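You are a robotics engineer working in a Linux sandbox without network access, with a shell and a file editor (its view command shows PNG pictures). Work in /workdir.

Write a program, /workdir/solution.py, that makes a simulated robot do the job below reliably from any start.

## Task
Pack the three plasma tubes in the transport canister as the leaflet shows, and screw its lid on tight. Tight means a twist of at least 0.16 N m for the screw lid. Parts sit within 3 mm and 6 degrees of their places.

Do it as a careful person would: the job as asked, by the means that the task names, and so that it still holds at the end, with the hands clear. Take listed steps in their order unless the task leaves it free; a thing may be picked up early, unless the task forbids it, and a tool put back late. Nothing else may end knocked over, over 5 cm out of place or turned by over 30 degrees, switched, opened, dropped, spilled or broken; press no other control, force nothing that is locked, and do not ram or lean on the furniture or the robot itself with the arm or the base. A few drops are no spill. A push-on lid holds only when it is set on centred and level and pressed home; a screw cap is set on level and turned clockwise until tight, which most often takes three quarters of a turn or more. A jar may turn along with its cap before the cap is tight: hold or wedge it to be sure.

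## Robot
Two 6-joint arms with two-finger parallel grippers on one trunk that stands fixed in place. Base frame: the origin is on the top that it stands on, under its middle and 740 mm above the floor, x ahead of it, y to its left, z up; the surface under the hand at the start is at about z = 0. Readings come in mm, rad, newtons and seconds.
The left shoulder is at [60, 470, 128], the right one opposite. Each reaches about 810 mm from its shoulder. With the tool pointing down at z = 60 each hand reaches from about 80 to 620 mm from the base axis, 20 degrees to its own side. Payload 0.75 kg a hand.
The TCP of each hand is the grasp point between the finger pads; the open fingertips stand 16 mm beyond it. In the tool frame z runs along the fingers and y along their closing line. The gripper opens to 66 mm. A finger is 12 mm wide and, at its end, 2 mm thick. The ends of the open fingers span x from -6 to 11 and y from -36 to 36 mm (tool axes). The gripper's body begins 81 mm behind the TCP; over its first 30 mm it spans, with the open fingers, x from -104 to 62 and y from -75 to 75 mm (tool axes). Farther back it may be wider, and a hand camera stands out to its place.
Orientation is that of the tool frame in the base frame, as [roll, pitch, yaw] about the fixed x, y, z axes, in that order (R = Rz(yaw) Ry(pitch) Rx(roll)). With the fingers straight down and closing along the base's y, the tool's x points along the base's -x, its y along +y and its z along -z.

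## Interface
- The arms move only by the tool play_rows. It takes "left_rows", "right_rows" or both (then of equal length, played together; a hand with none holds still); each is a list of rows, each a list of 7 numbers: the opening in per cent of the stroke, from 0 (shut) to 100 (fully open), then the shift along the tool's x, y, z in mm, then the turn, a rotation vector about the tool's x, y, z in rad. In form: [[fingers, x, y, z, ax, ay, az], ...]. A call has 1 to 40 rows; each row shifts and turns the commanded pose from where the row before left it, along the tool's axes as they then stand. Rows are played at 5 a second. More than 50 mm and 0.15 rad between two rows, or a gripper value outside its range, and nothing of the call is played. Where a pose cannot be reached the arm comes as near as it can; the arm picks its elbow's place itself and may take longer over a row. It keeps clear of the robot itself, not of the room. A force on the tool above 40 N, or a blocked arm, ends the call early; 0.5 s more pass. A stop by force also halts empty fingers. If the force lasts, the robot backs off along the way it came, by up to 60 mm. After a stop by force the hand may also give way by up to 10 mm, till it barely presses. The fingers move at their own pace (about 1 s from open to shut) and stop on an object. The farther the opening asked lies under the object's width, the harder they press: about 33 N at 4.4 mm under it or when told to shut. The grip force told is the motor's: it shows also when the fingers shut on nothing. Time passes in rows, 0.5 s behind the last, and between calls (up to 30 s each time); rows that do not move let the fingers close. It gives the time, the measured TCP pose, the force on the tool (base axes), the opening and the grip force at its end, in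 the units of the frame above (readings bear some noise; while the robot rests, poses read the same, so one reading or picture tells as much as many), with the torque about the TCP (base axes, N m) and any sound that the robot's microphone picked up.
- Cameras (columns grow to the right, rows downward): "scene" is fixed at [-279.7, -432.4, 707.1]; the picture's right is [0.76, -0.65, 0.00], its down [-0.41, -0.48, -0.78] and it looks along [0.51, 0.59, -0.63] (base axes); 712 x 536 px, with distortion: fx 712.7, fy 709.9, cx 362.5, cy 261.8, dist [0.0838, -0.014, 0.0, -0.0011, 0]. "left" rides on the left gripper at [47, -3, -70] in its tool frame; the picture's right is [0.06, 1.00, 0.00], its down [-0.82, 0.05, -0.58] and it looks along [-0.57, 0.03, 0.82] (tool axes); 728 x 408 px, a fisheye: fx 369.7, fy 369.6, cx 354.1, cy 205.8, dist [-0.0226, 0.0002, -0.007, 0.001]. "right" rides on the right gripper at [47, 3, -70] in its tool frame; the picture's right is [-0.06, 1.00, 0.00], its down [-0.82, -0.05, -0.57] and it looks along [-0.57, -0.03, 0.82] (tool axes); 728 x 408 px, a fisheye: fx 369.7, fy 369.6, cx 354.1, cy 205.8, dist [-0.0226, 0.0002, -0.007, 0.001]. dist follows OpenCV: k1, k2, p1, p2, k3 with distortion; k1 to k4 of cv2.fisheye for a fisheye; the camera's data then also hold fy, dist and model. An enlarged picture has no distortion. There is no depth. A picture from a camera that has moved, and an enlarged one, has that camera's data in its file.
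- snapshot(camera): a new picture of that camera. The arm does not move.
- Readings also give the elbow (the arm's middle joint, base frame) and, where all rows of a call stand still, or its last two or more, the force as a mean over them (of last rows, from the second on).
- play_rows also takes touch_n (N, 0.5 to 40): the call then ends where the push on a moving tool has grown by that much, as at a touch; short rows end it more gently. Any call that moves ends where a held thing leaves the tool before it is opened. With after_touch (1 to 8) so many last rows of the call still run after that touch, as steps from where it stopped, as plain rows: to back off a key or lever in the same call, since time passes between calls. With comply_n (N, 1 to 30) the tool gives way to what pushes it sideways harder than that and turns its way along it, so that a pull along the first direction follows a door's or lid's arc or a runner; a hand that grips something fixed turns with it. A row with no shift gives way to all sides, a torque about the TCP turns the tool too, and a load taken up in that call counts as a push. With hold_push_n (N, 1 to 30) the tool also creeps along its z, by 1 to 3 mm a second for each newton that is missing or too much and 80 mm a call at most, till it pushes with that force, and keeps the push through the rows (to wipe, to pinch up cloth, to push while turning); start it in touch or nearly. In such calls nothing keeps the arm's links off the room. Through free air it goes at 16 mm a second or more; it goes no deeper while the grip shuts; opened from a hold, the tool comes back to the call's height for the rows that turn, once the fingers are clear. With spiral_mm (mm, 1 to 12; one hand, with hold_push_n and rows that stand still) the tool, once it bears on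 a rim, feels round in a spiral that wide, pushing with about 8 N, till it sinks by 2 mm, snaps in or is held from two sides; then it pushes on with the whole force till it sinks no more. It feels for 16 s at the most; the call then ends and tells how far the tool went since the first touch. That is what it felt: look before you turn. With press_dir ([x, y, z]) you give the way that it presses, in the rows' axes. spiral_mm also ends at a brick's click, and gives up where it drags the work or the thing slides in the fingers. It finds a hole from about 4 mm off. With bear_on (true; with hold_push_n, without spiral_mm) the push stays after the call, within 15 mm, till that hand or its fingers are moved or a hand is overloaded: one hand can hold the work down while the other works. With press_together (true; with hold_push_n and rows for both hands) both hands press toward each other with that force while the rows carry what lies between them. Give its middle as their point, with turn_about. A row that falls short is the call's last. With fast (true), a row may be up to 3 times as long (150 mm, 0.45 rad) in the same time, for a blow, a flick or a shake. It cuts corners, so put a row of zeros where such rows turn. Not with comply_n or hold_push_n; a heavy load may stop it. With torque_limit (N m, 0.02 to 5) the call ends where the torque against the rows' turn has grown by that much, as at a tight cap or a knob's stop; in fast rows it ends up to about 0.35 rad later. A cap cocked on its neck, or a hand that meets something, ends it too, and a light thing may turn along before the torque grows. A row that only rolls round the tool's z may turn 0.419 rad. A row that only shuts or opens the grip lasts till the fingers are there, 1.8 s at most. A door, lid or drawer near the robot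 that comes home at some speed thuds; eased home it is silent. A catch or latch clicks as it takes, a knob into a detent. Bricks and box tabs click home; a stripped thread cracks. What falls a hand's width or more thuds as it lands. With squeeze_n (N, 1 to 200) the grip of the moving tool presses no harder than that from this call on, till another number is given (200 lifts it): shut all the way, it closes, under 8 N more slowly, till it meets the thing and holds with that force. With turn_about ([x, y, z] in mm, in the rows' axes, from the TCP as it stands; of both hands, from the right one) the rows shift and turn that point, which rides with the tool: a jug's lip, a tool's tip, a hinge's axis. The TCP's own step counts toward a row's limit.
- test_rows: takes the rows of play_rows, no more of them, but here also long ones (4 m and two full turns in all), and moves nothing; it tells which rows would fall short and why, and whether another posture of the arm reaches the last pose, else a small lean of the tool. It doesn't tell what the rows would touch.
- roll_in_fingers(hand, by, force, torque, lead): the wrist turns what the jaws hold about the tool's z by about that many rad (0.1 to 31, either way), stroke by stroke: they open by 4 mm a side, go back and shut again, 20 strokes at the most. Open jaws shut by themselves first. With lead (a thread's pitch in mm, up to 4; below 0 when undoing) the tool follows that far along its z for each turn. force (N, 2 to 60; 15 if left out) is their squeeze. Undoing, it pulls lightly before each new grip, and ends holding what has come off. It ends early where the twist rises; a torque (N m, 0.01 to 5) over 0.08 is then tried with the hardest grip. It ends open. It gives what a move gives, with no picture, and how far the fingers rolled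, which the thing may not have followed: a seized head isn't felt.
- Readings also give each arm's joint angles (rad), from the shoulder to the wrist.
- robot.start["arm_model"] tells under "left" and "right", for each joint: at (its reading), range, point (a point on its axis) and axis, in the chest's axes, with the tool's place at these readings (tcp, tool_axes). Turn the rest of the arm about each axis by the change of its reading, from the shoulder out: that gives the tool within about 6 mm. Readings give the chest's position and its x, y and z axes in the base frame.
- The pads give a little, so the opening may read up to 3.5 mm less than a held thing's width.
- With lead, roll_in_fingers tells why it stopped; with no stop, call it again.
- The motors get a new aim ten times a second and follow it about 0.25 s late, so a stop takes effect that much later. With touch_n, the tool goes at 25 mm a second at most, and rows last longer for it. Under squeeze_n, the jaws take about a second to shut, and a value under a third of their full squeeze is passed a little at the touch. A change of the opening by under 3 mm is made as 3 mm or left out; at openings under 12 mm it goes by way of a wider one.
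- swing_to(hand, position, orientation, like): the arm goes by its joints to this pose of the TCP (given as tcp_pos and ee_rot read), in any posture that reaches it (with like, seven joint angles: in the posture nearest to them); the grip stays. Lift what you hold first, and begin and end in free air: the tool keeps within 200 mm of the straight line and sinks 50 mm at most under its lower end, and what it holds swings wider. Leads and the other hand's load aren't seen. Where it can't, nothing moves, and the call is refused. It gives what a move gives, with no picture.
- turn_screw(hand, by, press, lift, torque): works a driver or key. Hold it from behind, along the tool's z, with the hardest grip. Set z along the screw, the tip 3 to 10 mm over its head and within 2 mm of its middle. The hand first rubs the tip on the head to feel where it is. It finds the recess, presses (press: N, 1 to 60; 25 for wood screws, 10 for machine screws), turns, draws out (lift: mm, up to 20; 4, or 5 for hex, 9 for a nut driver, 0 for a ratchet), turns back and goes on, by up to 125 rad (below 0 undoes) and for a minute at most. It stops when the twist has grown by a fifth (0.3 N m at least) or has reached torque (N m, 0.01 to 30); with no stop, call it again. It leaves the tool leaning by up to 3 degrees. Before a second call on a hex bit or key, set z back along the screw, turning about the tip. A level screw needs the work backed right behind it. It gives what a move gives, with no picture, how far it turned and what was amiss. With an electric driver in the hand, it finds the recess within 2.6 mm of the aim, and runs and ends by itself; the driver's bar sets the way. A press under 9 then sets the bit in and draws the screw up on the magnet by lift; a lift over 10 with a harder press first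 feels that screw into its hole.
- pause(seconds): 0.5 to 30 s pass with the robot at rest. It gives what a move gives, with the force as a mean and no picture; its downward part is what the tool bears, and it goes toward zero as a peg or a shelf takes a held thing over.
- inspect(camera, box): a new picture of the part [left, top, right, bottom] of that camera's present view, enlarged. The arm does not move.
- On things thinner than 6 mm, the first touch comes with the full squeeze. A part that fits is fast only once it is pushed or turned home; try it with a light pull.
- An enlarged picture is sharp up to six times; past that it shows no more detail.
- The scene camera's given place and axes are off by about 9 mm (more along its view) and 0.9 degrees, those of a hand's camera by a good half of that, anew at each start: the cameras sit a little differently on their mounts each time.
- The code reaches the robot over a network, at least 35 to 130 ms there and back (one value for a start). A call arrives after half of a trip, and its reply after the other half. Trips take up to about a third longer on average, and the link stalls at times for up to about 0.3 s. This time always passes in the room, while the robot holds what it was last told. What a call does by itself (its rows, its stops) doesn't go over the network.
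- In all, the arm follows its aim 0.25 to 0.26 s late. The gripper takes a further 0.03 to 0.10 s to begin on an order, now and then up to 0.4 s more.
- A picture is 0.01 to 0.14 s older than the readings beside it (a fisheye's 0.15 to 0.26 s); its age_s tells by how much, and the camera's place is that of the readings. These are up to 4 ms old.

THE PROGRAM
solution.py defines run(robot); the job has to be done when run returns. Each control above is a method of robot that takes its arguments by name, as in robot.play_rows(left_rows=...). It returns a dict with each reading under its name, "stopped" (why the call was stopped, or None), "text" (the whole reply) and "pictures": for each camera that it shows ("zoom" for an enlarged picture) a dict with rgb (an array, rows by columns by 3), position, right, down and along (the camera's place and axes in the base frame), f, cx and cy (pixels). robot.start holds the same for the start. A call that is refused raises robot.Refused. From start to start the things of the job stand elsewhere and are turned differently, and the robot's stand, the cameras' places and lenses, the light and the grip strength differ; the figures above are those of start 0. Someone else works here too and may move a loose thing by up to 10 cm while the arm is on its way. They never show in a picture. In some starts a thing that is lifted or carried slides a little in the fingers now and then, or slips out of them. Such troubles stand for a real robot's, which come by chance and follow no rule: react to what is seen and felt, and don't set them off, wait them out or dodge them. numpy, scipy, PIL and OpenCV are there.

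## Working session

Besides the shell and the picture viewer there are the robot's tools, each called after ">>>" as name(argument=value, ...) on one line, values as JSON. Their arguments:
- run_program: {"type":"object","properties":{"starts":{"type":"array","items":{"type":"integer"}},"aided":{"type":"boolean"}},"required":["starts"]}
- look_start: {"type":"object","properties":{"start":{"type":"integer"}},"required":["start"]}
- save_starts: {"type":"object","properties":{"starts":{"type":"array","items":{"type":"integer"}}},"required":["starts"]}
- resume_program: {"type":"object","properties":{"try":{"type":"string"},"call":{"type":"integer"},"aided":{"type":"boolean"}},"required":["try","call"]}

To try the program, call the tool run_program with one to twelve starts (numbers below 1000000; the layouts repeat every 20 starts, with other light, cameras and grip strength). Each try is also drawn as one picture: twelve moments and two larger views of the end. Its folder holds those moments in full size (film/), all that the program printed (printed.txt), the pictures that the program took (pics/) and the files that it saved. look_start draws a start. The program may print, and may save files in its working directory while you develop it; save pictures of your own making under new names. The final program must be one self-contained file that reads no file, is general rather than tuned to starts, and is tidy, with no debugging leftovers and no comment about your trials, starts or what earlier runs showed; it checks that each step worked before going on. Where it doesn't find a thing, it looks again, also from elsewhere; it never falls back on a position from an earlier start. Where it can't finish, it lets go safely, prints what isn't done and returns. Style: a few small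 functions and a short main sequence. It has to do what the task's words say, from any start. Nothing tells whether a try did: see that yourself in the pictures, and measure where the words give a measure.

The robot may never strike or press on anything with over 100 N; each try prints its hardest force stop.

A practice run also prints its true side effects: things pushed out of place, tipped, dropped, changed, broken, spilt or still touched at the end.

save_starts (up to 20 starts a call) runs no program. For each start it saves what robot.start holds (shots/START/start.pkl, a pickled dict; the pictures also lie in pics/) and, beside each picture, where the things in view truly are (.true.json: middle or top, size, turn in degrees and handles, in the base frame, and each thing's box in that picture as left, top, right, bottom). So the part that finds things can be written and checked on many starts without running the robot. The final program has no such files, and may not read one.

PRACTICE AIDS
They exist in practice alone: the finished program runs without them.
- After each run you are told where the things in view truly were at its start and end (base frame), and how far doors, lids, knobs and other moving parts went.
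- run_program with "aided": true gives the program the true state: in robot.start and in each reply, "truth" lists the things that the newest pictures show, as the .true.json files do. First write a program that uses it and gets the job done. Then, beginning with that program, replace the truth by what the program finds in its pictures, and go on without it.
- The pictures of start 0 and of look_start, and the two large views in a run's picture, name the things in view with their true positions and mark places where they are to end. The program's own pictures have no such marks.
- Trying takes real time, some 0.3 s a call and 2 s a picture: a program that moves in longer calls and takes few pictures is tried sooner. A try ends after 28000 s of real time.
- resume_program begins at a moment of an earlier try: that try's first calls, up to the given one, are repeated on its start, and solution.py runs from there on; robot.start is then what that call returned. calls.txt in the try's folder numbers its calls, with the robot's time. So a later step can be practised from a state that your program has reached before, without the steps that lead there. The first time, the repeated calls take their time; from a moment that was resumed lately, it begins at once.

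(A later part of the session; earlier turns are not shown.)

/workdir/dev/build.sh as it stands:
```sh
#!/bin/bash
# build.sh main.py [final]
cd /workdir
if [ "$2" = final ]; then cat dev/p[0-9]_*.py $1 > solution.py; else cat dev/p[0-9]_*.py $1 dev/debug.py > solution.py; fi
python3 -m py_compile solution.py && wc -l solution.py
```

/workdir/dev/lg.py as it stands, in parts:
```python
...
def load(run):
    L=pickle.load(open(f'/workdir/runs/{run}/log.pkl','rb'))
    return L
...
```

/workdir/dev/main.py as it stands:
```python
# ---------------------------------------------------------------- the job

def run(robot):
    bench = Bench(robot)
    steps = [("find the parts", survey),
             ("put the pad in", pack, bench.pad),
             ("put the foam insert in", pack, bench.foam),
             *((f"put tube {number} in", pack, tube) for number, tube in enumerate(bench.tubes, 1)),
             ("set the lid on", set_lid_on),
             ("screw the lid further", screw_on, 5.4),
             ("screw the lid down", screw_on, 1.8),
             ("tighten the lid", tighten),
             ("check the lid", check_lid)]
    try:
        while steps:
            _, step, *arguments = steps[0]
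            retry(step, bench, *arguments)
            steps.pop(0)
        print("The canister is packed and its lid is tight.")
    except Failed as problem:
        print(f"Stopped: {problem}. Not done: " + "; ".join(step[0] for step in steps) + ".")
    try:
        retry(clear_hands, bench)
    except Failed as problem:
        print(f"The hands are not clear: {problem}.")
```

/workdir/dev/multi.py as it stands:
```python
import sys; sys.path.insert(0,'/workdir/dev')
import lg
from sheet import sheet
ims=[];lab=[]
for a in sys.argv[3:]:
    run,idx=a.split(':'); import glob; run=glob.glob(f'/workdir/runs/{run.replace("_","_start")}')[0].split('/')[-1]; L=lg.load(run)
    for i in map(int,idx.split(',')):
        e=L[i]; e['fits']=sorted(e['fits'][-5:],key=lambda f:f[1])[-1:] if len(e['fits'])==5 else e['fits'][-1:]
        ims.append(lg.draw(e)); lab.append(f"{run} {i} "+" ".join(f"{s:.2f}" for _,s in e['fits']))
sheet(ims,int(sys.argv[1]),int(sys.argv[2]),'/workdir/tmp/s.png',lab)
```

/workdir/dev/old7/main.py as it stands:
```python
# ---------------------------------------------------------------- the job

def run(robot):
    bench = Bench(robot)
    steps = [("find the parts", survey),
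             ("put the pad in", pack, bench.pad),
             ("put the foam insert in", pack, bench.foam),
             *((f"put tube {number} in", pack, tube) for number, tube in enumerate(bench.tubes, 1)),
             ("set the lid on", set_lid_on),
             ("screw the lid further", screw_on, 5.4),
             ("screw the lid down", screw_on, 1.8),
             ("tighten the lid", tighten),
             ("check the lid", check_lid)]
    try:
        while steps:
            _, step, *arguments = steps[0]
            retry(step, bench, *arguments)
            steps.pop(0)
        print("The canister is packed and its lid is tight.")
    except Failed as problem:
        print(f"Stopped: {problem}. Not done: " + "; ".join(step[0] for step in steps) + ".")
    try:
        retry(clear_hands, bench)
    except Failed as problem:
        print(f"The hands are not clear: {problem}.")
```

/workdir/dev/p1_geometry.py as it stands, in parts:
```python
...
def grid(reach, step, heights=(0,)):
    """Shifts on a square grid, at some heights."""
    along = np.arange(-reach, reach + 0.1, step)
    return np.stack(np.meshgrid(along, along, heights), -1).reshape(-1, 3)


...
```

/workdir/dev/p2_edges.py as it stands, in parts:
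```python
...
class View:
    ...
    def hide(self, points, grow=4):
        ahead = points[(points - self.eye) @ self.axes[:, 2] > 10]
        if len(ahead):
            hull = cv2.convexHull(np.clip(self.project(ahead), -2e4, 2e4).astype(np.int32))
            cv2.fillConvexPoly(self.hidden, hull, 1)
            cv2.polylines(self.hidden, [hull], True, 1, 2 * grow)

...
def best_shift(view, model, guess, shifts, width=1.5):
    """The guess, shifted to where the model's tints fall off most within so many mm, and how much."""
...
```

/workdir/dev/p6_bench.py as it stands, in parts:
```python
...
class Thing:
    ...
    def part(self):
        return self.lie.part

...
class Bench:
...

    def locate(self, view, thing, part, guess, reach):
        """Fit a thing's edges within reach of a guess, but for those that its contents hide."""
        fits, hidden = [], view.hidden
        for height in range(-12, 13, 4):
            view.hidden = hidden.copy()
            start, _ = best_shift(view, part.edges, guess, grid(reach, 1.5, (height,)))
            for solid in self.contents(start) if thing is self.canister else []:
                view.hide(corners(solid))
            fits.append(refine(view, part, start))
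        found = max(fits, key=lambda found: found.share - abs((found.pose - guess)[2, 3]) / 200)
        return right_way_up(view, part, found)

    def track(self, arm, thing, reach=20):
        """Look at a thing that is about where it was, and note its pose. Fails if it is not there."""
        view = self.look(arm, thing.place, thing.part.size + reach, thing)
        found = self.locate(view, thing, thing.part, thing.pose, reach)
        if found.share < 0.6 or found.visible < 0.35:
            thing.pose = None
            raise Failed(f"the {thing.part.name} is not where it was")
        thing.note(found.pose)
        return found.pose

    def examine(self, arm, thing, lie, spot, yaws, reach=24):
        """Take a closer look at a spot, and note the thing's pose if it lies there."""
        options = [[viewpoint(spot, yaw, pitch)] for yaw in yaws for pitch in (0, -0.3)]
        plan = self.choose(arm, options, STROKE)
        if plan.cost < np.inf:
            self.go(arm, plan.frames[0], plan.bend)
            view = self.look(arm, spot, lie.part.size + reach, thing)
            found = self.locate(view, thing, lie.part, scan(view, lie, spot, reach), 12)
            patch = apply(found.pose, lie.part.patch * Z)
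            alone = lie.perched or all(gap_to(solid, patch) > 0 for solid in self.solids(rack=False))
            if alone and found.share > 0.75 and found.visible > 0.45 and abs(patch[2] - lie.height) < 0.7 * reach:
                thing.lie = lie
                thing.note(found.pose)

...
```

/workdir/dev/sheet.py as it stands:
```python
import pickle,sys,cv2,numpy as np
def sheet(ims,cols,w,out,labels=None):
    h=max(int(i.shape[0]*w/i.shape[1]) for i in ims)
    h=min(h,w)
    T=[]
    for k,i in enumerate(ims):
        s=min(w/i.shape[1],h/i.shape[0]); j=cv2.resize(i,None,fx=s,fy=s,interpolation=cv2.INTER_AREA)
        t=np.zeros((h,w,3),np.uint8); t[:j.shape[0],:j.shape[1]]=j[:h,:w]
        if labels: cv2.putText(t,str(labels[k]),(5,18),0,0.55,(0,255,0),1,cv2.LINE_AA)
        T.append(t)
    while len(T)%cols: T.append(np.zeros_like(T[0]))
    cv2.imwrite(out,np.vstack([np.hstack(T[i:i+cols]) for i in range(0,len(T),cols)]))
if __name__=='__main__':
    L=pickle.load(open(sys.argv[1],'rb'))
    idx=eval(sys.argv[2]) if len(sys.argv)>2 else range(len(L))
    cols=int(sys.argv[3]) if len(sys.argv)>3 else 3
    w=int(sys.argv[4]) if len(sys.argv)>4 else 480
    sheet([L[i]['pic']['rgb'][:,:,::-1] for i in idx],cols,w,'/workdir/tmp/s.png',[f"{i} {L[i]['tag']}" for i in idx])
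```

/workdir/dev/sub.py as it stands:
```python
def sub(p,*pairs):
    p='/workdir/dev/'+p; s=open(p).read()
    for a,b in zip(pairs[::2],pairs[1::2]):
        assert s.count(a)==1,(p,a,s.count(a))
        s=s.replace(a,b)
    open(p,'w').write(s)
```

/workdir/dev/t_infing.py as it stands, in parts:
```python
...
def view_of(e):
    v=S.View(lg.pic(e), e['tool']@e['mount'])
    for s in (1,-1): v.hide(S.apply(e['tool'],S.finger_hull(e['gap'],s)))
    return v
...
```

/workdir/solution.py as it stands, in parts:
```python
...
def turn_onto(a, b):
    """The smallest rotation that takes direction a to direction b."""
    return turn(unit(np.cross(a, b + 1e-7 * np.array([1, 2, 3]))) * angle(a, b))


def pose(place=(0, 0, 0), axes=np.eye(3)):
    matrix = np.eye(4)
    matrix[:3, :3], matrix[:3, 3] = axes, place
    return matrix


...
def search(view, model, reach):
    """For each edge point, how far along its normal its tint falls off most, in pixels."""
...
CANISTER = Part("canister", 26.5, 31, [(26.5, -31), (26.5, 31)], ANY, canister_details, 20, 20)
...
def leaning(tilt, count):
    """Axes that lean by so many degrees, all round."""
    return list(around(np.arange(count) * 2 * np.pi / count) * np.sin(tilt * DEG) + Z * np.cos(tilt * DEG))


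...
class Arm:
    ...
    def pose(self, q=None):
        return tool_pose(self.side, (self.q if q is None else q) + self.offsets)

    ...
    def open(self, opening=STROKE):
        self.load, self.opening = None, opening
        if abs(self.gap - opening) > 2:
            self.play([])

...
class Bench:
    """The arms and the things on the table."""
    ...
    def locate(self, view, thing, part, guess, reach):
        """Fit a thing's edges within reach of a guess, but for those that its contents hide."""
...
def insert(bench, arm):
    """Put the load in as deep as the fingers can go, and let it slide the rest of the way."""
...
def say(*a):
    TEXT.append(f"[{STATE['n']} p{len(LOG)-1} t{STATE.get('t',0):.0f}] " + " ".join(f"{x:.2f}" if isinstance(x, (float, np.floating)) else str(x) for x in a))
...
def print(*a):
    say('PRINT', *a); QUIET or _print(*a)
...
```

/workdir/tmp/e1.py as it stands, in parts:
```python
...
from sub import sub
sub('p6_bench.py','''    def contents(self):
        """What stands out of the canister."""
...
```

>>> run_program(starts=[150,151,152,153,154,155,156,157,158,159])

```text
start 150: the program ran to its end; ended at 846 s after 393 calls; force stops 0; side effects: none; picture: runs/056_start150/film.png
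truly, at the start (base frame, mm): transport canister middle [184.0, 5.0, 31.0], turned -82.0 degrees; absorbent pad middle [77.0, 278.0, 18.0], turned 103.0 degrees; foam insert middle [258.0, 293.0, 25.0], turned 90.0 degrees; plasma tube middle [113.0, 170.0, 51.0], turned -90.0 degrees; plasma tube middle [153.0, 170.0, 51.0], turned -90.0 degrees; plasma tube middle [193.0, 170.0, 51.0], turned -90.0 degrees; screw lid middle [173.0, -202.0, 36.0], turned 42.0 degrees; canister leaflet middle [401.0, -26.0, 133.0], turned -96.0 degrees; tube board middle [148.0, 210.0, 19.0], turned -90.0 degrees; lid board middle [98.0, -176.0, 7.0], turned -75.0 degrees
truly, at the end (base frame, mm): transport canister middle [191.0, -1.0, 31.0], turned -102.0 degrees; absorbent pad middle [192.0, 0.0, 12.0], turned 103.0 degrees; foam insert middle [191.0, 0.0, 45.0], turned 82.0 degrees; plasma tube middle [204.0, -2.0, 61.0], turned -109.0 degrees; plasma tube middle [187.0, 11.0, 61.0], turned -117.0 degrees; plasma tube middle [184.0, -9.0, 61.0], turned -124.0 degrees; screw lid middle [191.0, -1.0, 80.0], turned -158.0 degrees; tube board middle [148.0, 210.0, 19.0], turned -90.0 degrees; lid board middle [98.0, -176.0, 7.0], turned -75.0 degrees; canister leaflet middle [401.0, -26.0, 133.0], turned -96.0 degrees
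the views of the canister do not agree; trying again
The lid has taken a twist of 0.45 N m.
The canister is packed and its lid is tight.

start 151: the program ran to its end; ended at 816 s after 390 calls; force stops 0; side effects: none; picture: runs/056_start151/film.png
truly, at the start (base frame, mm): transport canister middle [88.0, 46.0, 31.0], turned -89.0 degrees; absorbent pad middle [3.0, 279.0, 18.0], turned -17.0 degrees; foam insert middle [189.0, 349.0, 30.0], turned 161.0 degrees; plasma tube middle [50.0, 220.0, 51.0], turned -90.0 degrees; plasma tube middle [90.0, 220.0, 51.0], turned -90.0 degrees; plasma tube middle [130.0, 220.0, 51.0], turned -90.0 degrees; screw lid middle [66.0, -110.0, 41.0], turned 85.0 degrees; canister leaflet middle [355.0, -45.0, 133.0], turned -84.0 degrees; lid board middle [33.0, -140.0, 7.0], turned -90.0 degrees; tube board middle [85.0, 260.0, 19.0], turned -90.0 degrees
truly, at the end (base frame, mm): transport canister middle [139.0, -43.0, 31.0], turned -112.0 degrees; foam insert middle [139.0, -42.0, 45.0], turned -6.0 degrees; plasma tube middle [139.0, -54.0, 61.0], turned -93.0 degrees; plasma tube middle [150.0, -38.0, 61.0], turned -112.0 degrees; screw lid middle [139.0, -43.0, 80.0], turned -152.0 degrees; tube board middle [86.0, 260.0, 19.0], turned -91.0 degrees; lid board middle [33.0, -140.0, 7.0], turned -90.0 degrees; canister leaflet middle [355.0, -45.0, 133.0], turned -84.0 degrees
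the canister is not where it was; trying again
The lid has taken a twist of 0.44 N m.
The canister is packed and its lid is tight.

start 152: the program ran to its end; ended at 781 s after 387 calls; force stops 0; side effects: none; picture: runs/056_start152/film.png
truly, at the start (base frame, mm): transport canister middle [202.0, -77.0, 31.0], turned -88.0 degrees; absorbent pad middle [63.0, 179.0, 18.0], turned -175.0 degrees; foam insert middle [255.0, 224.0, 25.0], turned -41.0 degrees; plasma tube middle [110.0, 120.0, 51.0], turned -91.0 degrees; plasma tube middle [150.0, 120.0, 51.0], turned -91.0 degrees; plasma tube middle [190.0, 119.0, 51.0], turned -91.0 degrees; screw lid middle [169.0, -185.0, 42.0], turned 61.0 degrees; canister leaflet middle [447.0, -103.0, 133.0], turned -85.0 degrees; tube board middle [145.0, 160.0, 19.0], turned -91.0 degrees; lid board middle [186.0, -217.0, 7.0], turned -103.0 degrees
truly, at the end (base frame, mm): transport canister middle [192.0, -33.0, 31.0], turned -106.0 degrees; foam insert middle [192.0, -34.0, 45.0], turned -41.0 degrees; plasma tube middle [188.0, -22.0, 61.0], turned -110.0 degrees; plasma tube middle [184.0, -43.0, 61.0], turned -126.0 degrees; screw lid middle [192.0, -33.0, 80.0], turned -141.0 degrees; lid board middle [193.0, -223.0, 7.0], turned -111.0 degrees; tube board middle [145.0, 160.0, 19.0], turned -91.0 degrees; canister leaflet middle [447.0, -103.0, 133.0], turned -85.0 degrees
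The lid has taken a twist of 0.54 N m.
The canister is packed and its lid is tight.

start 153: the program ran to its end; ended at 832 s after 391 calls; force stops 0; side effects: none; picture: runs/056_start153/film.png
truly, at the start (base frame, mm): transport canister middle [170.0, 76.0, 31.0], turned -75.0 degrees; absorbent pad middle [165.0, 334.0, 17.0], turned 12.0 degrees; foam insert middle [242.0, 364.0, 30.0], turned -2.0 degrees; plasma tube middle [163.0, 212.0, 51.0], turned -79.0 degrees; plasma tube middle [202.0, 220.0, 51.0], turned -79.0 degrees; plasma tube middle [241.0, 227.0, 51.0], turned -79.0 degrees; screw lid middle [142.0, -159.0, 38.0], turned -58.0 degrees; tube board middle [190.0, 258.0, 19.0], turned -79.0 degrees; lid board middle [203.0, -122.0, 7.0], turned -70.0 degrees
truly, at the end (base frame, mm): transport canister middle [157.0, 21.0, 31.0], turned -96.0 degrees; absorbent pad middle [157.0, 20.0, 12.0], turned 82.0 degrees; foam insert middle [157.0, 21.0, 45.0], turned -89.0 degrees; plasma tube middle [163.0, 11.0, 61.0], turned -101.0 degrees; plasma tube middle [163.0, 32.0, 61.0], turned -118.0 degrees; plasma tube middle [146.0, 21.0, 61.0], turned -125.0 degrees; screw lid middle [157.0, 21.0, 80.0], turned 84.0 degrees; tube board middle [190.0, 258.0, 19.0], turned -79.0 degrees; lid board middle [203.0, -122.0, 7.0], turned -70.0 degrees; canister leaflet middle [425.0, -22.0, 133.0], turned -84.0 degrees
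The lid has taken a twist of 0.38 N m.
The canister is packed and its lid is tight.

start 154: the program ran to its end; ended at 824 s after 396 calls; force stops 0; side effects: none; picture: runs/056_start154/film.png
truly, at the start (base frame, mm): transport canister middle [146.0, 59.0, 31.0], turned -87.0 degrees; absorbent pad middle [33.0, 186.0, 17.0], turned 175.0 degrees; foam insert middle [168.0, 372.0, 25.0], turned -3.0 degrees; plasma tube middle [87.0, 193.0, 51.0], turned -84.0 degrees; plasma tube middle [127.0, 197.0, 51.0], turned -84.0 degrees; plasma tube middle [167.0, 201.0, 51.0], turned -84.0 degrees; screw lid middle [54.0, -89.0, 37.0], turned -166.0 degrees; tube board middle [118.0, 236.0, 19.0], turned -84.0 degrees
truly, at the end (base frame, mm): transport canister middle [145.0, 28.0, 31.0], turned -107.0 degrees; foam insert middle [145.0, 28.0, 45.0], turned -69.0 degrees; plasma tube middle [134.0, 24.0, 61.0], turned -106.0 degrees; plasma tube middle [155.0, 21.0, 61.0], turned -103.0 degrees; plasma tube middle [147.0, 40.0, 61.0], turned -120.0 degrees; screw lid middle [145.0, 28.0, 80.0], turned 119.0 degrees; tube board middle [118.0, 236.0, 19.0], turned -84.0 degrees; lid board middle [62.0, -157.0, 7.0], turned -125.0 degrees
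the left arm was stopped; trying again
the foam insert is not where it was; trying again
The lid has taken a twist of 0.37 N m.
The canister is packed and its lid is tight.

start 155: the program ran to its end; ended at 829 s after 406 calls; force stops 0; side effects: none; picture: runs/056_start155/film.png
truly, at the start (base frame, mm): transport canister middle [143.0, -28.0, 31.0], turned -81.0 degrees; absorbent pad middle [67.0, 139.0, 15.0], turned 108.0 degrees; foam insert middle [229.0, 290.0, 32.0], turned 111.0 degrees; plasma tube middle [128.0, 165.0, 51.0], turned -92.0 degrees; plasma tube middle [168.0, 164.0, 51.0], turned -92.0 degrees; plasma tube middle [208.0, 162.0, 51.0], turned -92.0 degrees; screw lid middle [247.0, -176.0, 30.0], turned 94.0 degrees; canister leaflet middle [438.0, -18.0, 133.0], turned -80.0 degrees; tube board middle [164.0, 204.0, 19.0], turned -92.0 degrees; lid board middle [151.0, -171.0, 7.0], turned -88.0 degrees
truly, at the end (base frame, mm): transport canister middle [153.0, -35.0, 31.0], turned -100.0 degrees; absorbent pad middle [153.0, -35.0, 12.0], turned 121.0 degrees; foam insert middle [153.0, -35.0, 45.0], turned 58.0 degrees; plasma tube middle [163.0, -41.0, 61.0], turned -112.0 degrees; plasma tube middle [154.0, -23.0, 61.0], turned -112.0 degrees; plasma tube middle [143.0, -41.0, 61.0], turned -128.0 degrees; screw lid middle [153.0, -35.0, 80.0], turned -172.0 degrees; tube board middle [164.0, 204.0, 19.0], turned -92.0 degrees; lid board middle [151.0, -171.0, 7.0], turned -88.0 degrees
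The lid has taken a twist of 0.43 N m.
The canister is packed and its lid is tight.

start 156: the program ran to its end; ended at 734 s after 362 calls; force stops 0; side effects: none; picture: runs/056_start156/film.png
truly, at the start (base frame, mm): transport canister middle [140.0, 2.0, 31.0], turned -104.0 degrees; absorbent pad middle [85.0, 229.0, 18.0], turned -82.0 degrees; foam insert middle [269.0, 235.0, 25.0], turned -66.0 degrees; plasma tube middle [95.0, 160.0, 51.0], turned -82.0 degrees; plasma tube middle [135.0, 165.0, 51.0], turned -82.0 degrees; plasma tube middle [174.0, 171.0, 51.0], turned -82.0 degrees; screw lid middle [89.0, -220.0, 41.0], turned -30.0 degrees; canister leaflet middle [383.0, -36.0, 133.0], turned -96.0 degrees; tube board middle [124.0, 204.0, 19.0], turned -82.0 degrees; lid board middle [114.0, -198.0, 7.0], turned -76.0 degrees
truly, at the end (base frame, mm): transport canister middle [138.0, 0.0, 31.0], turned -125.0 degrees; absorbent pad middle [137.0, 0.0, 12.0], turned -89.0 degrees; foam insert middle [137.0, -1.0, 45.0], turned 177.0 degrees; plasma tube middle [148.0, -7.0, 61.0], turned -102.0 degrees; plasma tube middle [138.0, 12.0, 61.0], turned -119.0 degrees; screw lid middle [138.0, 0.0, 80.0], turned 131.0 degrees; tube board middle [124.0, 204.0, 19.0], turned -82.0 degrees; lid board middle [121.0, -196.0, 7.0], turned -85.0 degrees; canister leaflet middle [383.0, -36.0, 133.0], turned -96.0 degrees
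The lid has taken a twist of 0.50 N m.
The canister is packed and its lid is tight.

start 157: the program ran to its end; ended at 778 s after 376 calls; force stops 0; side effects: none; picture: runs/056_start157/film.png
truly, at the start (base frame, mm): transport canister middle [207.0, -105.0, 31.0], turned -64.0 degrees; absorbent pad middle [120.0, 122.0, 18.0], turned -80.0 degrees; foam insert middle [212.0, 204.0, 30.0], turned -32.0 degrees; plasma tube middle [132.0, 53.0, 51.0], turned -80.0 degrees; plasma tube middle [172.0, 60.0, 51.0], turned -80.0 degrees; plasma tube middle [211.0, 67.0, 51.0], turned -80.0 degrees; screw lid middle [100.0, -273.0, 37.0], turned 74.0 degrees; canister leaflet middle [387.0, -147.0, 133.0], turned -87.0 degrees; tube board middle [160.0, 99.0, 19.0], turned -80.0 degrees; lid board middle [176.0, -276.0, 7.0], turned -104.0 degrees
truly, at the end (base frame, mm): transport canister middle [183.0, -37.0, 31.0], turned -82.0 degrees; absorbent pad middle [184.0, -36.0, 12.0], turned -74.0 degrees; foam insert middle [183.0, -36.0, 45.0], turned 172.0 degrees; plasma tube middle [185.0, -24.0, 61.0], turned -101.0 degrees; plasma tube middle [194.0, -44.0, 61.0], turned -101.0 degrees; plasma tube middle [173.0, -40.0, 61.0], turned -105.0 degrees; screw lid middle [183.0, -37.0, 80.0], turned -153.0 degrees; lid board middle [176.0, -276.0, 7.0], turned -104.0 degrees; canister leaflet middle [387.0, -147.0, 133.0], turned -87.0 degrees; tube board middle [160.0, 98.0, 19.0], turned -80.0 degrees
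The lid has taken a twist of 0.38 N m.
The canister is packed and its lid is tight.

start 158: the program ran to its end; ended at 839 s after 408 calls; force stops 0; side effects: none; picture: runs/056_start158/film.png
truly, at the start (base frame, mm): transport canister middle [146.0, 54.0, 31.0], turned -119.0 degrees; absorbent pad middle [106.0, 338.0, 17.0], turned -115.0 degrees; foam insert middle [208.0, 324.0, 30.0], turned -13.0 degrees; plasma tube middle [63.0, 220.0, 51.0], turned -90.0 degrees; plasma tube middle [103.0, 220.0, 51.0], turned -90.0 degrees; plasma tube middle [143.0, 220.0, 51.0], turned -90.0 degrees; screw lid middle [103.0, -133.0, 41.0], turned -116.0 degrees; tube board middle [98.0, 260.0, 19.0], turned -90.0 degrees
truly, at the end (base frame, mm): transport canister middle [143.0, 26.0, 31.0], turned -141.0 degrees; absorbent pad middle [144.0, 27.0, 12.0], turned -91.0 degrees; foam insert middle [144.0, 27.0, 45.0], turned -74.0 degrees; plasma tube middle [146.0, 39.0, 61.0], turned -94.0 degrees; plasma tube middle [132.0, 24.0, 61.0], turned -109.0 degrees; plasma tube middle [153.0, 19.0, 61.0], turned -109.0 degrees; screw lid middle [143.0, 26.0, 80.0], turned 48.0 degrees; tube board middle [98.0, 260.0, 19.0], turned -90.0 degrees; lid board middle [55.0, -128.0, 7.0], turned -94.0 degrees; canister leaflet middle [384.0, -32.0, 133.0], turned -80.0 degrees
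The lid has taken a twist of 0.43 N m.
The canister is packed and its lid is tight.

start 159: the program ran to its end; ended at 711 s after 338 calls; force stops 0; side effects: none; picture: runs/056_start159/film.png
truly, at the start (base frame, mm): transport canister middle [134.0, 26.0, 31.0], turned -62.0 degrees; absorbent pad middle [7.0, 259.0, 16.0], turned 173.0 degrees; foam insert middle [200.0, 306.0, 25.0], turned 158.0 degrees; plasma tube middle [63.0, 170.0, 51.0], turned -90.0 degrees; plasma tube middle [103.0, 170.0, 51.0], turned -90.0 degrees; plasma tube middle [143.0, 170.0, 51.0], turned -90.0 degrees; screw lid middle [49.0, -191.0, 35.0], turned -135.0 degrees; canister leaflet middle [370.0, 83.0, 133.0], turned -95.0 degrees; tube board middle [98.0, 210.0, 19.0], turned -90.0 degrees
truly, at the end (base frame, mm): transport canister middle [138.0, 20.0, 31.0], turned -78.0 degrees; absorbent pad middle [138.0, 21.0, 12.0], turned -157.0 degrees; foam insert middle [138.0, 21.0, 45.0], turned 113.0 degrees; plasma tube middle [129.0, 28.0, 61.0], turned -92.0 degrees; plasma tube middle [137.0, 9.0, 61.0], turned -91.0 degrees; plasma tube middle [149.0, 26.0, 61.0], turned -107.0 degrees; screw lid middle [138.0, 20.0, 80.0], turned 14.0 degrees; tube board middle [98.0, 211.0, 19.0], turned -90.0 degrees; lid board middle [127.0, -142.0, 7.0], turned -98.0 degrees; canister leaflet middle [370.0, 83.0, 133.0], turned -95.0 degrees
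The lid has taken a twist of 0.37 N m.
The canister is packed and its lid is tight.
```

```bash
cd /workdir; python3 dev/health.py 'runs/056_*' | cut -c1-260; grep -B9 -A3 "do not agree" runs/056_start150/say.txt runs/052_start130/say.txt -h | cut -c1-150; for r in 056_start154 052_start134 054_start14; do grep -h -B3 -A7 "STOPPED" runs/$r/say.txt | cut -c1-300; echo; done
```

```text
056_start150 p20 weak canister 0.69 1.00 | p21 the views of the canister do not agree | LEAFLET ['right [312.16 -24.42] -6.96', 'left [308.18 -26.96] -6.62', 'right [311.69 -24.53] -6.68']
056_start151 p21 the canister is not where it was
056_start152 
056_start153 
056_start154 p40 SHORT ["left hand out of reach, approached as far as the arm can: row 2 (row 2: the arm would meet the robot's body; short by 5.0 mm and 0.0 rad)" | p40 the left arm was stopped | p41 the foam insert is not where it was
056_start155 
056_start156 
056_start157 
056_start158 p54 gripped left tube gap 14.60 cost 0.19 bend 1 off [-0.87  0.15 -3.39] q [ 1.2
056_start159 
[33 p12 t77]   see canister [192.3  -0.4  29.2] ax[ 0. -0.  1.] 0.95 1.00  
[33 p12 t77] calib right [ 0.    0.08  0.58 -3.51 -0.67 -3.51] [191.61  -0.54  28.98]
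[35 p13 t81] leaflet right [312.16 -24.42] -6.96
[39 p15 t88]   see lid [ 176.8 -207.4   34.5] ax[ 0.21 -0.06  0.97] 0.98 1.00  
[41 p16 t92] STEP canister bring_in_reach
[46 p18 t107]   see canister [274.7 302.1  29.7] ax[-0.18  0.12  0.98] 0.25 1.00  
[48 p19 t112]   see canister [209.2  18.9  31.5] ax[-0.07 -0.08  0.99] 0.94 1.00  
[50 p20 t116]   see canister [198.3  25.6  20.6] ax[-0.08  0.    1.  ] 0.69 1.00  
[52 p21 t121]   see canister [192.5  29.   33.1] ax[-0.01 -0.09  1.  ] 0.96 1.00  
[52 p21 t121] PRINT the views of the canister do not agree; trying again
[52 p21 t121] STEP find_mount
[54 p22 t125] mount left 1.00
[54 p22 t125] STEP find_mount
--
[33 p12 t71]   see canister [192.6  -0.5  29.8] ax[-0.  0.  1.] 0.96 1.00  
[33 p12 t71] calib right [-0.   -0.02  0.58 -3.52 -0.68 -3.81] [191.55  -0.21  29.61]
[35 p13 t74] leaflet right [311.65 -23.83] -6.73
[39 p15 t81]   see lid [ 177.  -207.1   34.4] ax[ 0.21 -0.06  0.97] 0.98 1.00  
[41 p16 t84] STEP canister bring_in_reach
[46 p18 t98]   see canister [209.1  17.4  31.6] ax[-0.07 -0.07  0.99] 0.91 1.00  
[48 p19 t102]   see canister [197.   25.8  21.3] ax[-0.06  0.    1.  ] 0.67 1.00  
[50 p20 t107]   see canister [194.   25.   33.3] ax[-0.02 -0.08  1.  ] 0.95 1.00  
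[53 p21 t112]   see canister [198.3   7.8  28.8] ax[-0.03 -0.04  1.  ] 0.98 1.00  
[53 p21 t112] PRINT the views of the canister do not agree; trying again
[53 p21 t112] STEP find_mount
[55 p22 t116] mount left 1.00
[55 p22 t116] STEP find_mount
```

```bash
cd /workdir; for r in 056_start154 052_start134 054_start14; do grep -h -B3 -A6 "SHORT" runs/$r/say.txt | cut -c1-250; echo; done; grep -h -A22 "do not agree" runs/056_start150/say.txt | grep "see can\|calib" | cut -c1-120;  grep -h -A40 "do not agree" runs/056_start150/say.txt | tail -12| cut -c1-120; python3 dev/multi.py 4 380 056_150:19,20 052_130:19 056_154:40
```

```text
[131 p39 t289]   see canister [146.8  32.8  29.6] ax[-0. -0.  1.] 0.97 1.00  
[132 p40 t289]   excess pad -3.00 
[132 p40 t289] STEP foam insert pack
[135 p40 t298] SHORT ["left hand out of reach, approached as far as the arm can: row 2 (row 2: the arm would meet the robot's body; short by 5.0 mm and 0.0 rad)"]
[136 p40 t300] PRINT the left arm was stopped; trying again
[141 p41 t308]   see foam insert [193.6 393.   40.6] ax[-0.06  0.05  1.  ] 0.29 0.83  
[141 p41 t308] PRINT the foam insert is not where it was; trying again
[147 p43 t322]   see foam insert [227.1 371.1  27.6] ax[-0.02 -0.01  1.  ] 0.97 1.00  
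[151 p44 t329]   see foam insert [228.6 371.4  27.1] ax[-0.01 -0.    1.  ] 0.96 1.00  
[159 p44 t344]   gripped left foam insert gap 38.90 cost 0.23 bend 1 off [-0.08  0.52 -1.26] q [ 0.5  -0.36  2.56  0.04  0.96  1.52]

[125 p40 t260]   excess pad -2.00 
[125 p40 t260] STEP foam insert pack
[129 p41 t269]   see foam insert [170.7 375.1  26.9] ax[-0.01  0.01  1.  ] 0.98 1.00  
[130 p41 t270] SHORT ["left hand out of reach, approached as far as the arm can: row 1 (row 1: the arm would meet the robot's body; short by 12.0 mm and 0.0 rad)"]
[131 p41 t272] PRINT the left arm was stopped; trying again
[136 p42 t280]   see foam insert [171.2 375.7  26.9] ax[-0.    0.01  1.  ] 0.89 1.00  
[143 p42 t293]   gripped left foam insert gap 38.50 cost 1.99 bend 1 off [-1.45  0.89 -0.23] q [ 0.69 -0.56  2.69  0.07  1.02 -0.41]
[148 p43 t303]   load [ 1.   0.2 30.7] ax[ 0.01  0.   -1.  ] 0.65 0.80 gap 33.60
[149 p44 t303]   see canister [148.8  33.4  29.8] ax[-0.   -0.01  1.  ] 0.96 1.00  
[154 p44 t313]   hover [0.21 0.54 9.88]

[123 p40 t278]   see canister [135.4 -14.5  29.8] ax[-0. -0.  1.] 0.96 1.00  T[131.0, -17.0, 31.0] t0 y-87.0
[124 p41 t278]   excess pad -2.00 T[131.0, -18.0, 12.0] t0 y-124.0
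[124 p41 t278] STEP foam insert pack
[127 p41 t288] SHORT ["left hand out of reach, approached as far as the arm can: row 2 (row 2: the arm would meet the robot's body; short by 3.0 mm and 0.0 rad)"]
[128 p41 t290] PRINT the left arm was stopped; trying again
[133 p42 t298]   see foam insert [171.4 375.5  27.3] ax[-0.    0.01  1.  ] 0.89 1.00  T[168.0, 372.0, 25.0] t0 y-3.0
[136 p42 t305]   gripped left foam insert gap 39.10 cost 1.71 bend 1 off [ 0.19  0.28 -0.65] q [ 0.68 -0.55  2.69  0.06  1.02 -0.4 ]
[141 p42 t319] DROP at [119.7   73.63  44.57]
[144 p42 t328] PRINT the foam insert has left the fingers; looking in the canister
[148 p43 t335]   see canister [135.4 -14.8  30.5] ax[ 0. -0.  1.] 0.93 0.64  T[131.0, -17.0, 31.0] t0 y-87.0

[61 p25 t142]   see canister [267.2 321.9  12.8] ax[-0.06 -0.1   0.99] 0.47 1.00  
[63 p26 t145]   see canister [274.  321.2  15.9] ax[-0.01 -0.01  1.  ] 0.40 1.00  
[67 p28 t155]   see canister [180.   26.8  33.2] ax[ 0.01 -0.09  1.  ] 0.97 1.00  
[69 p29 t159]   see canister [181.4  24.8  24.9] ax[ 0.01 -0.09  1.  ] 0.94 1.00  
[71 p30 t164]   see canister [184.4  -1.1  29.4] ax[ 0.01 -0.01  1.  ] 0.96 1.00  
[73 p31 t167]   see canister [186.5  -0.9  31.3] ax[ 0.   -0.01  1.  ] 0.97 1.00  
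[77 p32 t177]   see canister [188.3  -2.9  30.5] ax[-0.01  0.    1.  ] 0.96 1.00  
[79 p33 t182]   see canister [190.2  -2.8  29.7] ax[-0.01 -0.01  1.  ] 0.94 1.00  
[81 p34 t187]   see canister [188.4  -1.5  29.1] ax[-0.01 -0.    1.  ] 0.97 1.00  
[85 p35 t195]   see canister [189.   -0.6  27.8] ax[-0.   -0.01  1.  ] 0.95 1.00  
[85 p35 t195] calib left [ 0.   -0.39  0.08  3.96 -3.5   0.98] [188.18  -2.01  28.57]
[120 p51 t279]   see canister [191.9  -1.   29.7] ax[-0. -0.  1.] 0.97 1.00  
[124 p52 t287]   see canister [192.   -0.6  28.7] ax[0. 0. 1.] 0.95 1.00  
[124 p52 t287] calib right [ 0.    0.02  0.7  -3.53 -0.78 -3.46] [191.56  -0.76  28.87]
[124 p52 t287] agree [-3.37 -1.25 -0.3 ] -0.21 0.17
[126 p53 t291] leaflet right [311.69 -24.53] -6.68
[128 p54 t296] STEP pad pack
[133 p55 t310]   see pad [ 86.7 273.1  17. ] ax[-0.  0.  1.] 1.00 1.00  
[136 p55 t317]   gripped left pad gap 42.90 cost 1.96 bend 1 off [ 0.12 -0.43  0.45] q [ 1.43 -0.26  2.57 -0.06  0.89  0
[141 p56 t328]   load [ 4.4 -0.  21.4] ax[ 0.01  0.01 -1.  ] 1.00 0.84 gap 41.80
[142 p57 t328]   see canister [189.8  -2.2  29.7] ax[-0.  0.  1.] 0.95 1.00  
[145 p57 t335]   hover [ 0.39 -0.   14.64]
[147 p57 t339]   lowered [-0.51 -0.54 -1.73] [1.2, -3.3, 3.2]
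```

View /workdir/tmp/s.png

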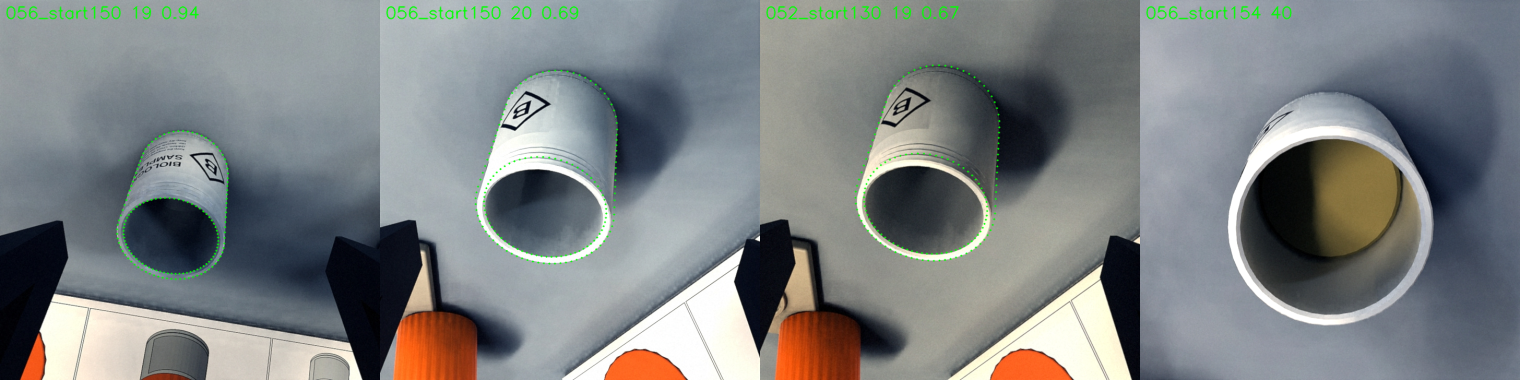

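```bash
cd /workdir; dev/build.sh dev/main.py final >/dev/null; cat > dev/t_tilt.py <<'EOF'
import sys,glob,re,time
sys.path.insert(0,'/workdir'); sys.path.insert(0,'/workdir/dev')
import solution as S, numpy as np, lg
from t_infing import view_of
np.set_printoptions(precision=2,suppress=True,linewidth=200)
class B: contents=lambda s,c:[]; canister=None
for f in sorted(sum((glob.glob(g+'/say.txt') for g in sys.argv[1:]),[])):
    run=f.split('/')[-2]; L=None
    for l in open(f):
        if 'STEP pad' in l: break
        m=re.search(r' p(\d+) t\d+\]\s+see canister \[(.*?)\] ax\[(.*?)\] (\S+)',l)
        if m and 0.45<float(m[4])<0.86:
            L=L or lg.load(run); e=L[int(m[1])]; c,r=e['args']; reach=r-S.CANISTER.size
            guess=S.pose(np.array(m[2].split(),float) if reach>50 else c); reach=12 if reach>50 else reach
            out=[]; t=time.time()
            for ax in [S.Z]+S.leaning(6,6):
                out.append(S.Bench.locate(B(),view_of(e),1,S.CANISTER,guess@S.pose(axes=S.turn_onto(S.Z,ax)),reach))
            b=max(out,key=lambda o:o.share)
            print(run,m[1],'r%.0f'%reach,m[2],m[4],'->',np.array([o.share for o in out]),b.pose[:3,3].round(0),b.pose[:2,2],'%.1fs'%(time.time()-t),flush=True)
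EOF
(timeout 560 python3 dev/t_tilt.py 'runs/05[56]_*' 'runs/045_*' > tmp/a.txt & timeout 560 python3 dev/t_tilt.py 'runs/05[12]_*' 'runs/046_*' > tmp/b.txt; wait); cat tmp/a.txt tmp/b.txt
```

```text
045_start109 3 r12 169.1 -32.9  21.9 0.70 -> [0.96 0.97 0.97 0.94 0.7  0.94 0.97] [173. -32.  18.] [ 0.08 -0.02] 1.3s
045_start109 15 r12 195.5 -18.6  30.  0.85 -> [0.85 0.86 0.85 0.85 0.85 0.85 0.85] [196. -19.  30.] [ 0.01 -0.01] 1.2s
055_start141 3 r12 172.8  -6.   36.1 0.85 -> [0.85 0.85 0.85 0.86 0.86 0.85 0.86] [173.  -6.  36.] [-0.04 -0.02] 1.9s
055_start141 5 r12 172.8  -6.1  36.  0.85 -> [0.85 0.85 0.84 0.85 0.84 0.86 0.86] [173.  -6.  36.] [-0.04 -0.02] 1.3s
055_start141 18 r12 174.  -21.8  34.7 0.83 -> [0.83 0.84 0.84 0.82 0.82 0.84 0.83] [174. -22.  35.] [-0.02  0.  ] 1.3s
055_start148 5 r12 163.3  33.   29.1 0.84 -> [0.83 0.83 0.84 0.83 0.83 0.83 0.83] [163.  33.  29.] [0.01 0.03] 1.3s
055_start149 3 r12 167.9 -33.8  20.3 0.71 -> [0.95 0.95 0.95 0.93 0.7  0.94 0.95] [171. -33.  17.] [ 0.09 -0.02] 1.2s
055_start149 6 r12 195.1 -20.6  29.9 0.84 -> [0.84 0.84 0.85 0.85 0.84 0.84 0.85] [195. -21.  30.] [0.01 0.  ] 1.3s
055_start149 8 r12 168.  -33.8  20.  0.71 -> [0.94 0.94 0.94 0.92 0.7  0.93 0.94] [171. -33.  17.] [ 0.09 -0.02] 1.3s
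055_start149 24 r12 195.2 -20.5  30.2 0.85 -> [0.86 0.86 0.85 0.85 0.84 0.86 0.84] [195. -21.  30.] [0.01 0.  ] 1.3s
056_start150 20 r36 198.3  25.6  20.6 0.69 -> [0.7  0.69 0.69 0.61 0.95 0.96 0.96] [199.  22.  17.] [-0.06 -0.09] 4.4s
056_start150 25 r12 267.2 321.9  12.8 0.47 -> [0.55 0.55 0.55 0.49 0.55 0.65 0.54] [272. 325.   2.] [-0.01 -0.1 ] 1.2s
056_start157 30 r16 191.1 -29.2  30.5 0.85 -> [0.84 0.84 0.84 0.85 0.83 0.84 0.85] [191. -29.  31.] [ 0.   -0.01] 1.9s
046_start110 13 r12 301.5 316.9  10.9 0.50 -> [0.61 0.61 0.59 0.6  0.6  0.61 0.61] [304. 319.   9.] [-0.05 -0.08] 1.3s
051_start121 18 r12 173.8 -22.6  34.1 0.85 -> [0.85 0.85 0.85 0.84 0.85 0.85 0.86] [174. -23.  34.] [-0.02  0.01] 1.2s
052_start130 19 r36 197.   25.8  21.3 0.67 -> [0.65 0.64 0.67 0.66 0.94 0.93 0.93] [198.  23.  18.] [-0.05 -0.09] 4.8s
052_start130 25 r12 298.6 303.3   9.7 0.62 -> [0.66 0.63 0.67 0.67 0.63 0.67 0.66] [299. 304.   9.] [-0.04 -0.  ] 1.3s
052_start130 26 r12 280.6 301.4  27.2 0.46 -> [0.5  0.55 0.55 0.49 0.54 0.46 0.45] [293. 305.  18.] [0.07 0.03] 1.2s
052_start133 29 r24 13.2 24.6 24.2 0.52 -> [0.56 0.51 0.52 0.52 0.5  0.48 0.6 ] [11. 29. 28.] [ 0.04 -0.06] 2.5s
```

```bash
cd /workdir/dev; python3 - <<'EOF'
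from sub import sub
sub('p6_bench.py', '''    def locate(self, view, thing, part, guess, reach):
        """Fit a thing's edges within reach of a guess, but for those that its contents hide."""
        fits, hidden = [], view.hidden
        for height in range(-12, 13, 4):
            view.hidden = hidden.copy()
            start, _ = best_shift(view, part.edges, guess, grid(reach, 1.5, (height,)))
''', '''    def locate(self, arm, view, thing, part, guess, reach):
        """Fit a thing's edges within reach of a guess, but for those that its contents hide."""
        fits, hidden = [], view.hidden
        axes = [Z] if arm.calibrated else [Z] + leaning(6, 6)      # an arm that is not calibrated sees things askew
        for height, axis in itertools.product(range(-12, 13, 4), axes):
            view.hidden = hidden.copy()
            start, _ = best_shift(view, part.edges, guess @ pose(axes=turn_onto(Z, axis)), grid(reach, 1.5, (height,)))
''', 'self.locate(view, thing, thing.part', 'self.locate(arm, view, thing, thing.part', 'self.locate(view, thing, lie.part', 'self.locate(arm, view, thing, lie.part')
EOF
python3 - <<'EOF'
import sys; sys.path.insert(0,'/workdir/dev')
exec(open('/workdir/dev/p1_geometry.py').read()); print(turn_onto(Z,Z))
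EOF
awk 'length>120{print FILENAME": "FNR": "length}' p[1-8]_*.py; ./build.sh dev/main.py
```

```text
[[1. 0. 0.]
 [0. 1. 0.]
 [0. 0. 1.]]
1815 solution.py
```

>>> run_program(starts=[169,170,171,173,174,178])

```text
start 169: the program ran to its end; ended at 736 s after 348 calls; force stops 0; side effects: none; picture: runs/057_start169/film.png
truly, at the start (base frame, mm): transport canister middle [193.0, -27.0, 31.0], turned -59.0 degrees; absorbent pad middle [131.0, 274.0, 16.0], turned -120.0 degrees; foam insert middle [207.0, 262.0, 32.0], turned 123.0 degrees; plasma tube middle [56.0, 168.0, 51.0], turned -104.0 degrees; plasma tube middle [94.0, 159.0, 51.0], turned -104.0 degrees; plasma tube middle [133.0, 149.0, 51.0], turned -104.0 degrees; screw lid middle [96.0, -212.0, 35.0], turned 167.0 degrees; canister leaflet middle [411.0, 51.0, 133.0], turned -80.0 degrees; lid board middle [180.0, -197.0, 7.0], turned -118.0 degrees; tube board middle [99.0, 199.0, 19.0], turned -104.0 degrees
truly, at the end (base frame, mm): transport canister middle [187.0, -26.0, 31.0], turned -77.0 degrees; absorbent pad middle [188.0, -26.0, 12.0], turned 167.0 degrees; foam insert middle [187.0, -25.0, 45.0], turned -6.0 degrees; plasma tube middle [198.0, -21.0, 61.0], turned -104.0 degrees; plasma tube middle [178.0, -19.0, 61.0], turned -121.0 degrees; screw lid middle [187.0, -26.0, 80.0], turned -63.0 degrees; lid board middle [180.0, -197.0, 7.0], turned -118.0 degrees; tube board middle [99.0, 199.0, 19.0], turned -104.0 degrees; canister leaflet middle [411.0, 51.0, 133.0], turned -80.0 degrees
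The lid has taken a twist of 0.52 N m.
The canister is packed and its lid is tight.

start 170: the program ran to its end; ended at 740 s after 353 calls; force stops 0; side effects: none; picture: runs/057_start170/film.png
truly, at the start (base frame, mm): transport canister middle [184.0, 6.0, 31.0], turned -82.0 degrees; absorbent pad middle [77.0, 278.0, 18.0], turned 103.0 degrees; foam insert middle [258.0, 293.0, 25.0], turned 90.0 degrees; plasma tube middle [113.0, 170.0, 51.0], turned -90.0 degrees; plasma tube middle [153.0, 170.0, 51.0], turned -90.0 degrees; plasma tube middle [193.0, 170.0, 51.0], turned -90.0 degrees; screw lid middle [173.0, -202.0, 36.0], turned 42.0 degrees; canister leaflet middle [401.0, -25.0, 133.0], turned -96.0 degrees; tube board middle [148.0, 210.0, 19.0], turned -90.0 degrees; lid board middle [98.0, -176.0, 7.0], turned -75.0 degrees
truly, at the end (base frame, mm): transport canister middle [184.0, 4.0, 31.0], turned -103.0 degrees; absorbent pad middle [185.0, 4.0, 12.0], turned 94.0 degrees; foam insert middle [185.0, 4.0, 45.0], turned 86.0 degrees; plasma tube middle [197.0, 3.0, 61.0], turned -113.0 degrees; plasma tube middle [179.0, 15.0, 61.0], turned -112.0 degrees; plasma tube middle [178.0, -6.0, 61.0], turned -135.0 degrees; screw lid middle [184.0, 4.0, 80.0], turned -162.0 degrees; tube board middle [148.0, 210.0, 19.0], turned -90.0 degrees; lid board middle [98.0, -176.0, 7.0], turned -75.0 degrees; canister leaflet middle [401.0, -25.0, 133.0], turned -96.0 degrees
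The lid has taken a twist of 0.37 N m.
The canister is packed and its lid is tight.

start 171: the program ran to its end; ended at 791 s after 366 calls; force stops 0; side effects: none; picture: runs/057_start171/film.png
truly, at the start (base frame, mm): transport canister middle [88.0, 46.0, 31.0], turned -89.0 degrees; absorbent pad middle [3.0, 279.0, 18.0], turned -17.0 degrees; foam insert middle [189.0, 349.0, 30.0], turned 161.0 degrees; plasma tube middle [50.0, 220.0, 51.0], turned -90.0 degrees; plasma tube middle [90.0, 220.0, 51.0], turned -90.0 degrees; plasma tube middle [130.0, 220.0, 51.0], turned -90.0 degrees; screw lid middle [66.0, -110.0, 41.0], turned 85.0 degrees; tube board middle [85.0, 260.0, 19.0], turned -90.0 degrees; canister leaflet middle [355.0, -45.0, 133.0], turned -84.0 degrees
truly, at the end (base frame, mm): transport canister middle [118.0, 33.0, 31.0], turned -109.0 degrees; absorbent pad middle [118.0, 33.0, 12.0], turned -6.0 degrees; foam insert middle [118.0, 33.0, 45.0], turned 101.0 degrees; plasma tube middle [110.0, 43.0, 61.0], turned -92.0 degrees; plasma tube middle [114.0, 22.0, 61.0], turned -88.0 degrees; plasma tube middle [129.0, 36.0, 61.0], turned -108.0 degrees; screw lid middle [118.0, 33.0, 80.0], turned -155.0 degrees; tube board middle [85.0, 260.0, 19.0], turned -90.0 degrees; lid board middle [33.0, -140.0, 7.0], turned -90.0 degrees; canister leaflet middle [355.0, -45.0, 133.0], turned -84.0 degrees
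The lid has taken a twist of 0.37 N m.
The canister is packed and its lid is tight.

start 173: the program ran to its end; ended at 835 s after 391 calls; force stops 0; side effects: none; picture: runs/057_start173/film.png
truly, at the start (base frame, mm): transport canister middle [170.0, 76.0, 31.0], turned -75.0 degrees; absorbent pad middle [165.0, 334.0, 17.0], turned 12.0 degrees; foam insert middle [242.0, 364.0, 30.0], turned -2.0 degrees; plasma tube middle [163.0, 212.0, 51.0], turned -79.0 degrees; plasma tube middle [202.0, 220.0, 51.0], turned -79.0 degrees; plasma tube middle [241.0, 227.0, 51.0], turned -79.0 degrees; screw lid middle [142.0, -159.0, 38.0], turned -58.0 degrees; tube board middle [190.0, 258.0, 19.0], turned -79.0 degrees; lid board middle [203.0, -122.0, 7.0], turned -70.0 degrees
truly, at the end (base frame, mm): transport canister middle [163.0, 21.0, 31.0], turned -94.0 degrees; absorbent pad middle [164.0, 22.0, 12.0], turned 86.0 degrees; foam insert middle [163.0, 22.0, 45.0], turned -89.0 degrees; plasma tube middle [169.0, 11.0, 61.0], turned -103.0 degrees; plasma tube middle [169.0, 32.0, 61.0], turned -117.0 degrees; plasma tube middle [152.0, 21.0, 61.0], turned -127.0 degrees; screw lid middle [163.0, 21.0, 80.0], turned 77.0 degrees; tube board middle [190.0, 258.0, 19.0], turned -79.0 degrees; lid board middle [203.0, -122.0, 7.0], turned -70.0 degrees; canister leaflet middle [425.0, -22.0, 133.0], turned -84.0 degrees
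The lid has taken a twist of 0.48 N m.
The canister is packed and its lid is tight.

start 174: the program ran to its end; ended at 834 s after 395 calls; force stops 0; side effects: none; picture: runs/057_start174/film.png
truly, at the start (base frame, mm): transport canister middle [146.0, 59.0, 31.0], turned -87.0 degrees; absorbent pad middle [33.0, 186.0, 17.0], turned 175.0 degrees; foam insert middle [168.0, 372.0, 25.0], turned -3.0 degrees; plasma tube middle [87.0, 193.0, 51.0], turned -84.0 degrees; plasma tube middle [127.0, 197.0, 51.0], turned -84.0 degrees; plasma tube middle [167.0, 201.0, 51.0], turned -84.0 degrees; screw lid middle [54.0, -89.0, 37.0], turned -166.0 degrees; tube board middle [118.0, 236.0, 19.0], turned -84.0 degrees; canister leaflet middle [396.0, -6.0, 133.0], turned -93.0 degrees
truly, at the end (base frame, mm): transport canister middle [147.0, 27.0, 31.0], turned -106.0 degrees; foam insert middle [147.0, 27.0, 45.0], turned -97.0 degrees; plasma tube middle [136.0, 28.0, 61.0], turned -103.0 degrees; plasma tube middle [152.0, 16.0, 61.0], turned -106.0 degrees; plasma tube middle [154.0, 36.0, 61.0], turned -102.0 degrees; screw lid middle [147.0, 27.0, 80.0], turned 83.0 degrees; tube board middle [118.0, 236.0, 19.0], turned -84.0 degrees; lid board middle [62.0, -157.0, 7.0], turned -125.0 degrees
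the left arm was stopped; trying again
The lid has taken a twist of 0.36 N m.
The canister is packed and its lid is tight.

start 178: the program ran to its end; ended at 868 s after 388 calls; force stops 0; side effects: none; picture: runs/057_start178/film.png
truly, at the start (base frame, mm): transport canister middle [146.0, 54.0, 31.0], turned -119.0 degrees; absorbent pad middle [106.0, 338.0, 17.0], turned -115.0 degrees; foam insert middle [208.0, 324.0, 30.0], turned -13.0 degrees; plasma tube middle [63.0, 220.0, 51.0], turned -90.0 degrees; plasma tube middle [103.0, 220.0, 51.0], turned -90.0 degrees; plasma tube middle [143.0, 220.0, 51.0], turned -90.0 degrees; screw lid middle [103.0, -133.0, 41.0], turned -116.0 degrees; tube board middle [98.0, 260.0, 19.0], turned -90.0 degrees; canister leaflet middle [384.0, -32.0, 133.0], turned -80.0 degrees
truly, at the end (base frame, mm): transport canister middle [137.0, 28.0, 31.0], turned -138.0 degrees; absorbent pad middle [138.0, 28.0, 12.0], turned -107.0 degrees; foam insert middle [136.0, 28.0, 45.0], turned -67.0 degrees; plasma tube middle [125.0, 24.0, 61.0], turned -108.0 degrees; plasma tube middle [146.0, 21.0, 61.0], turned -112.0 degrees; plasma tube middle [138.0, 41.0, 61.0], turned -123.0 degrees; screw lid middle [137.0, 28.0, 80.0], turned 48.0 degrees; tube board middle [98.0, 260.0, 19.0], turned -90.0 degrees; lid board middle [55.0, -128.0, 7.0], turned -94.0 degrees; canister leaflet middle [384.0, -32.0, 133.0], turned -80.0 degrees
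The lid has taken a twist of 0.54 N m.
The canister is packed and its lid is tight.
```

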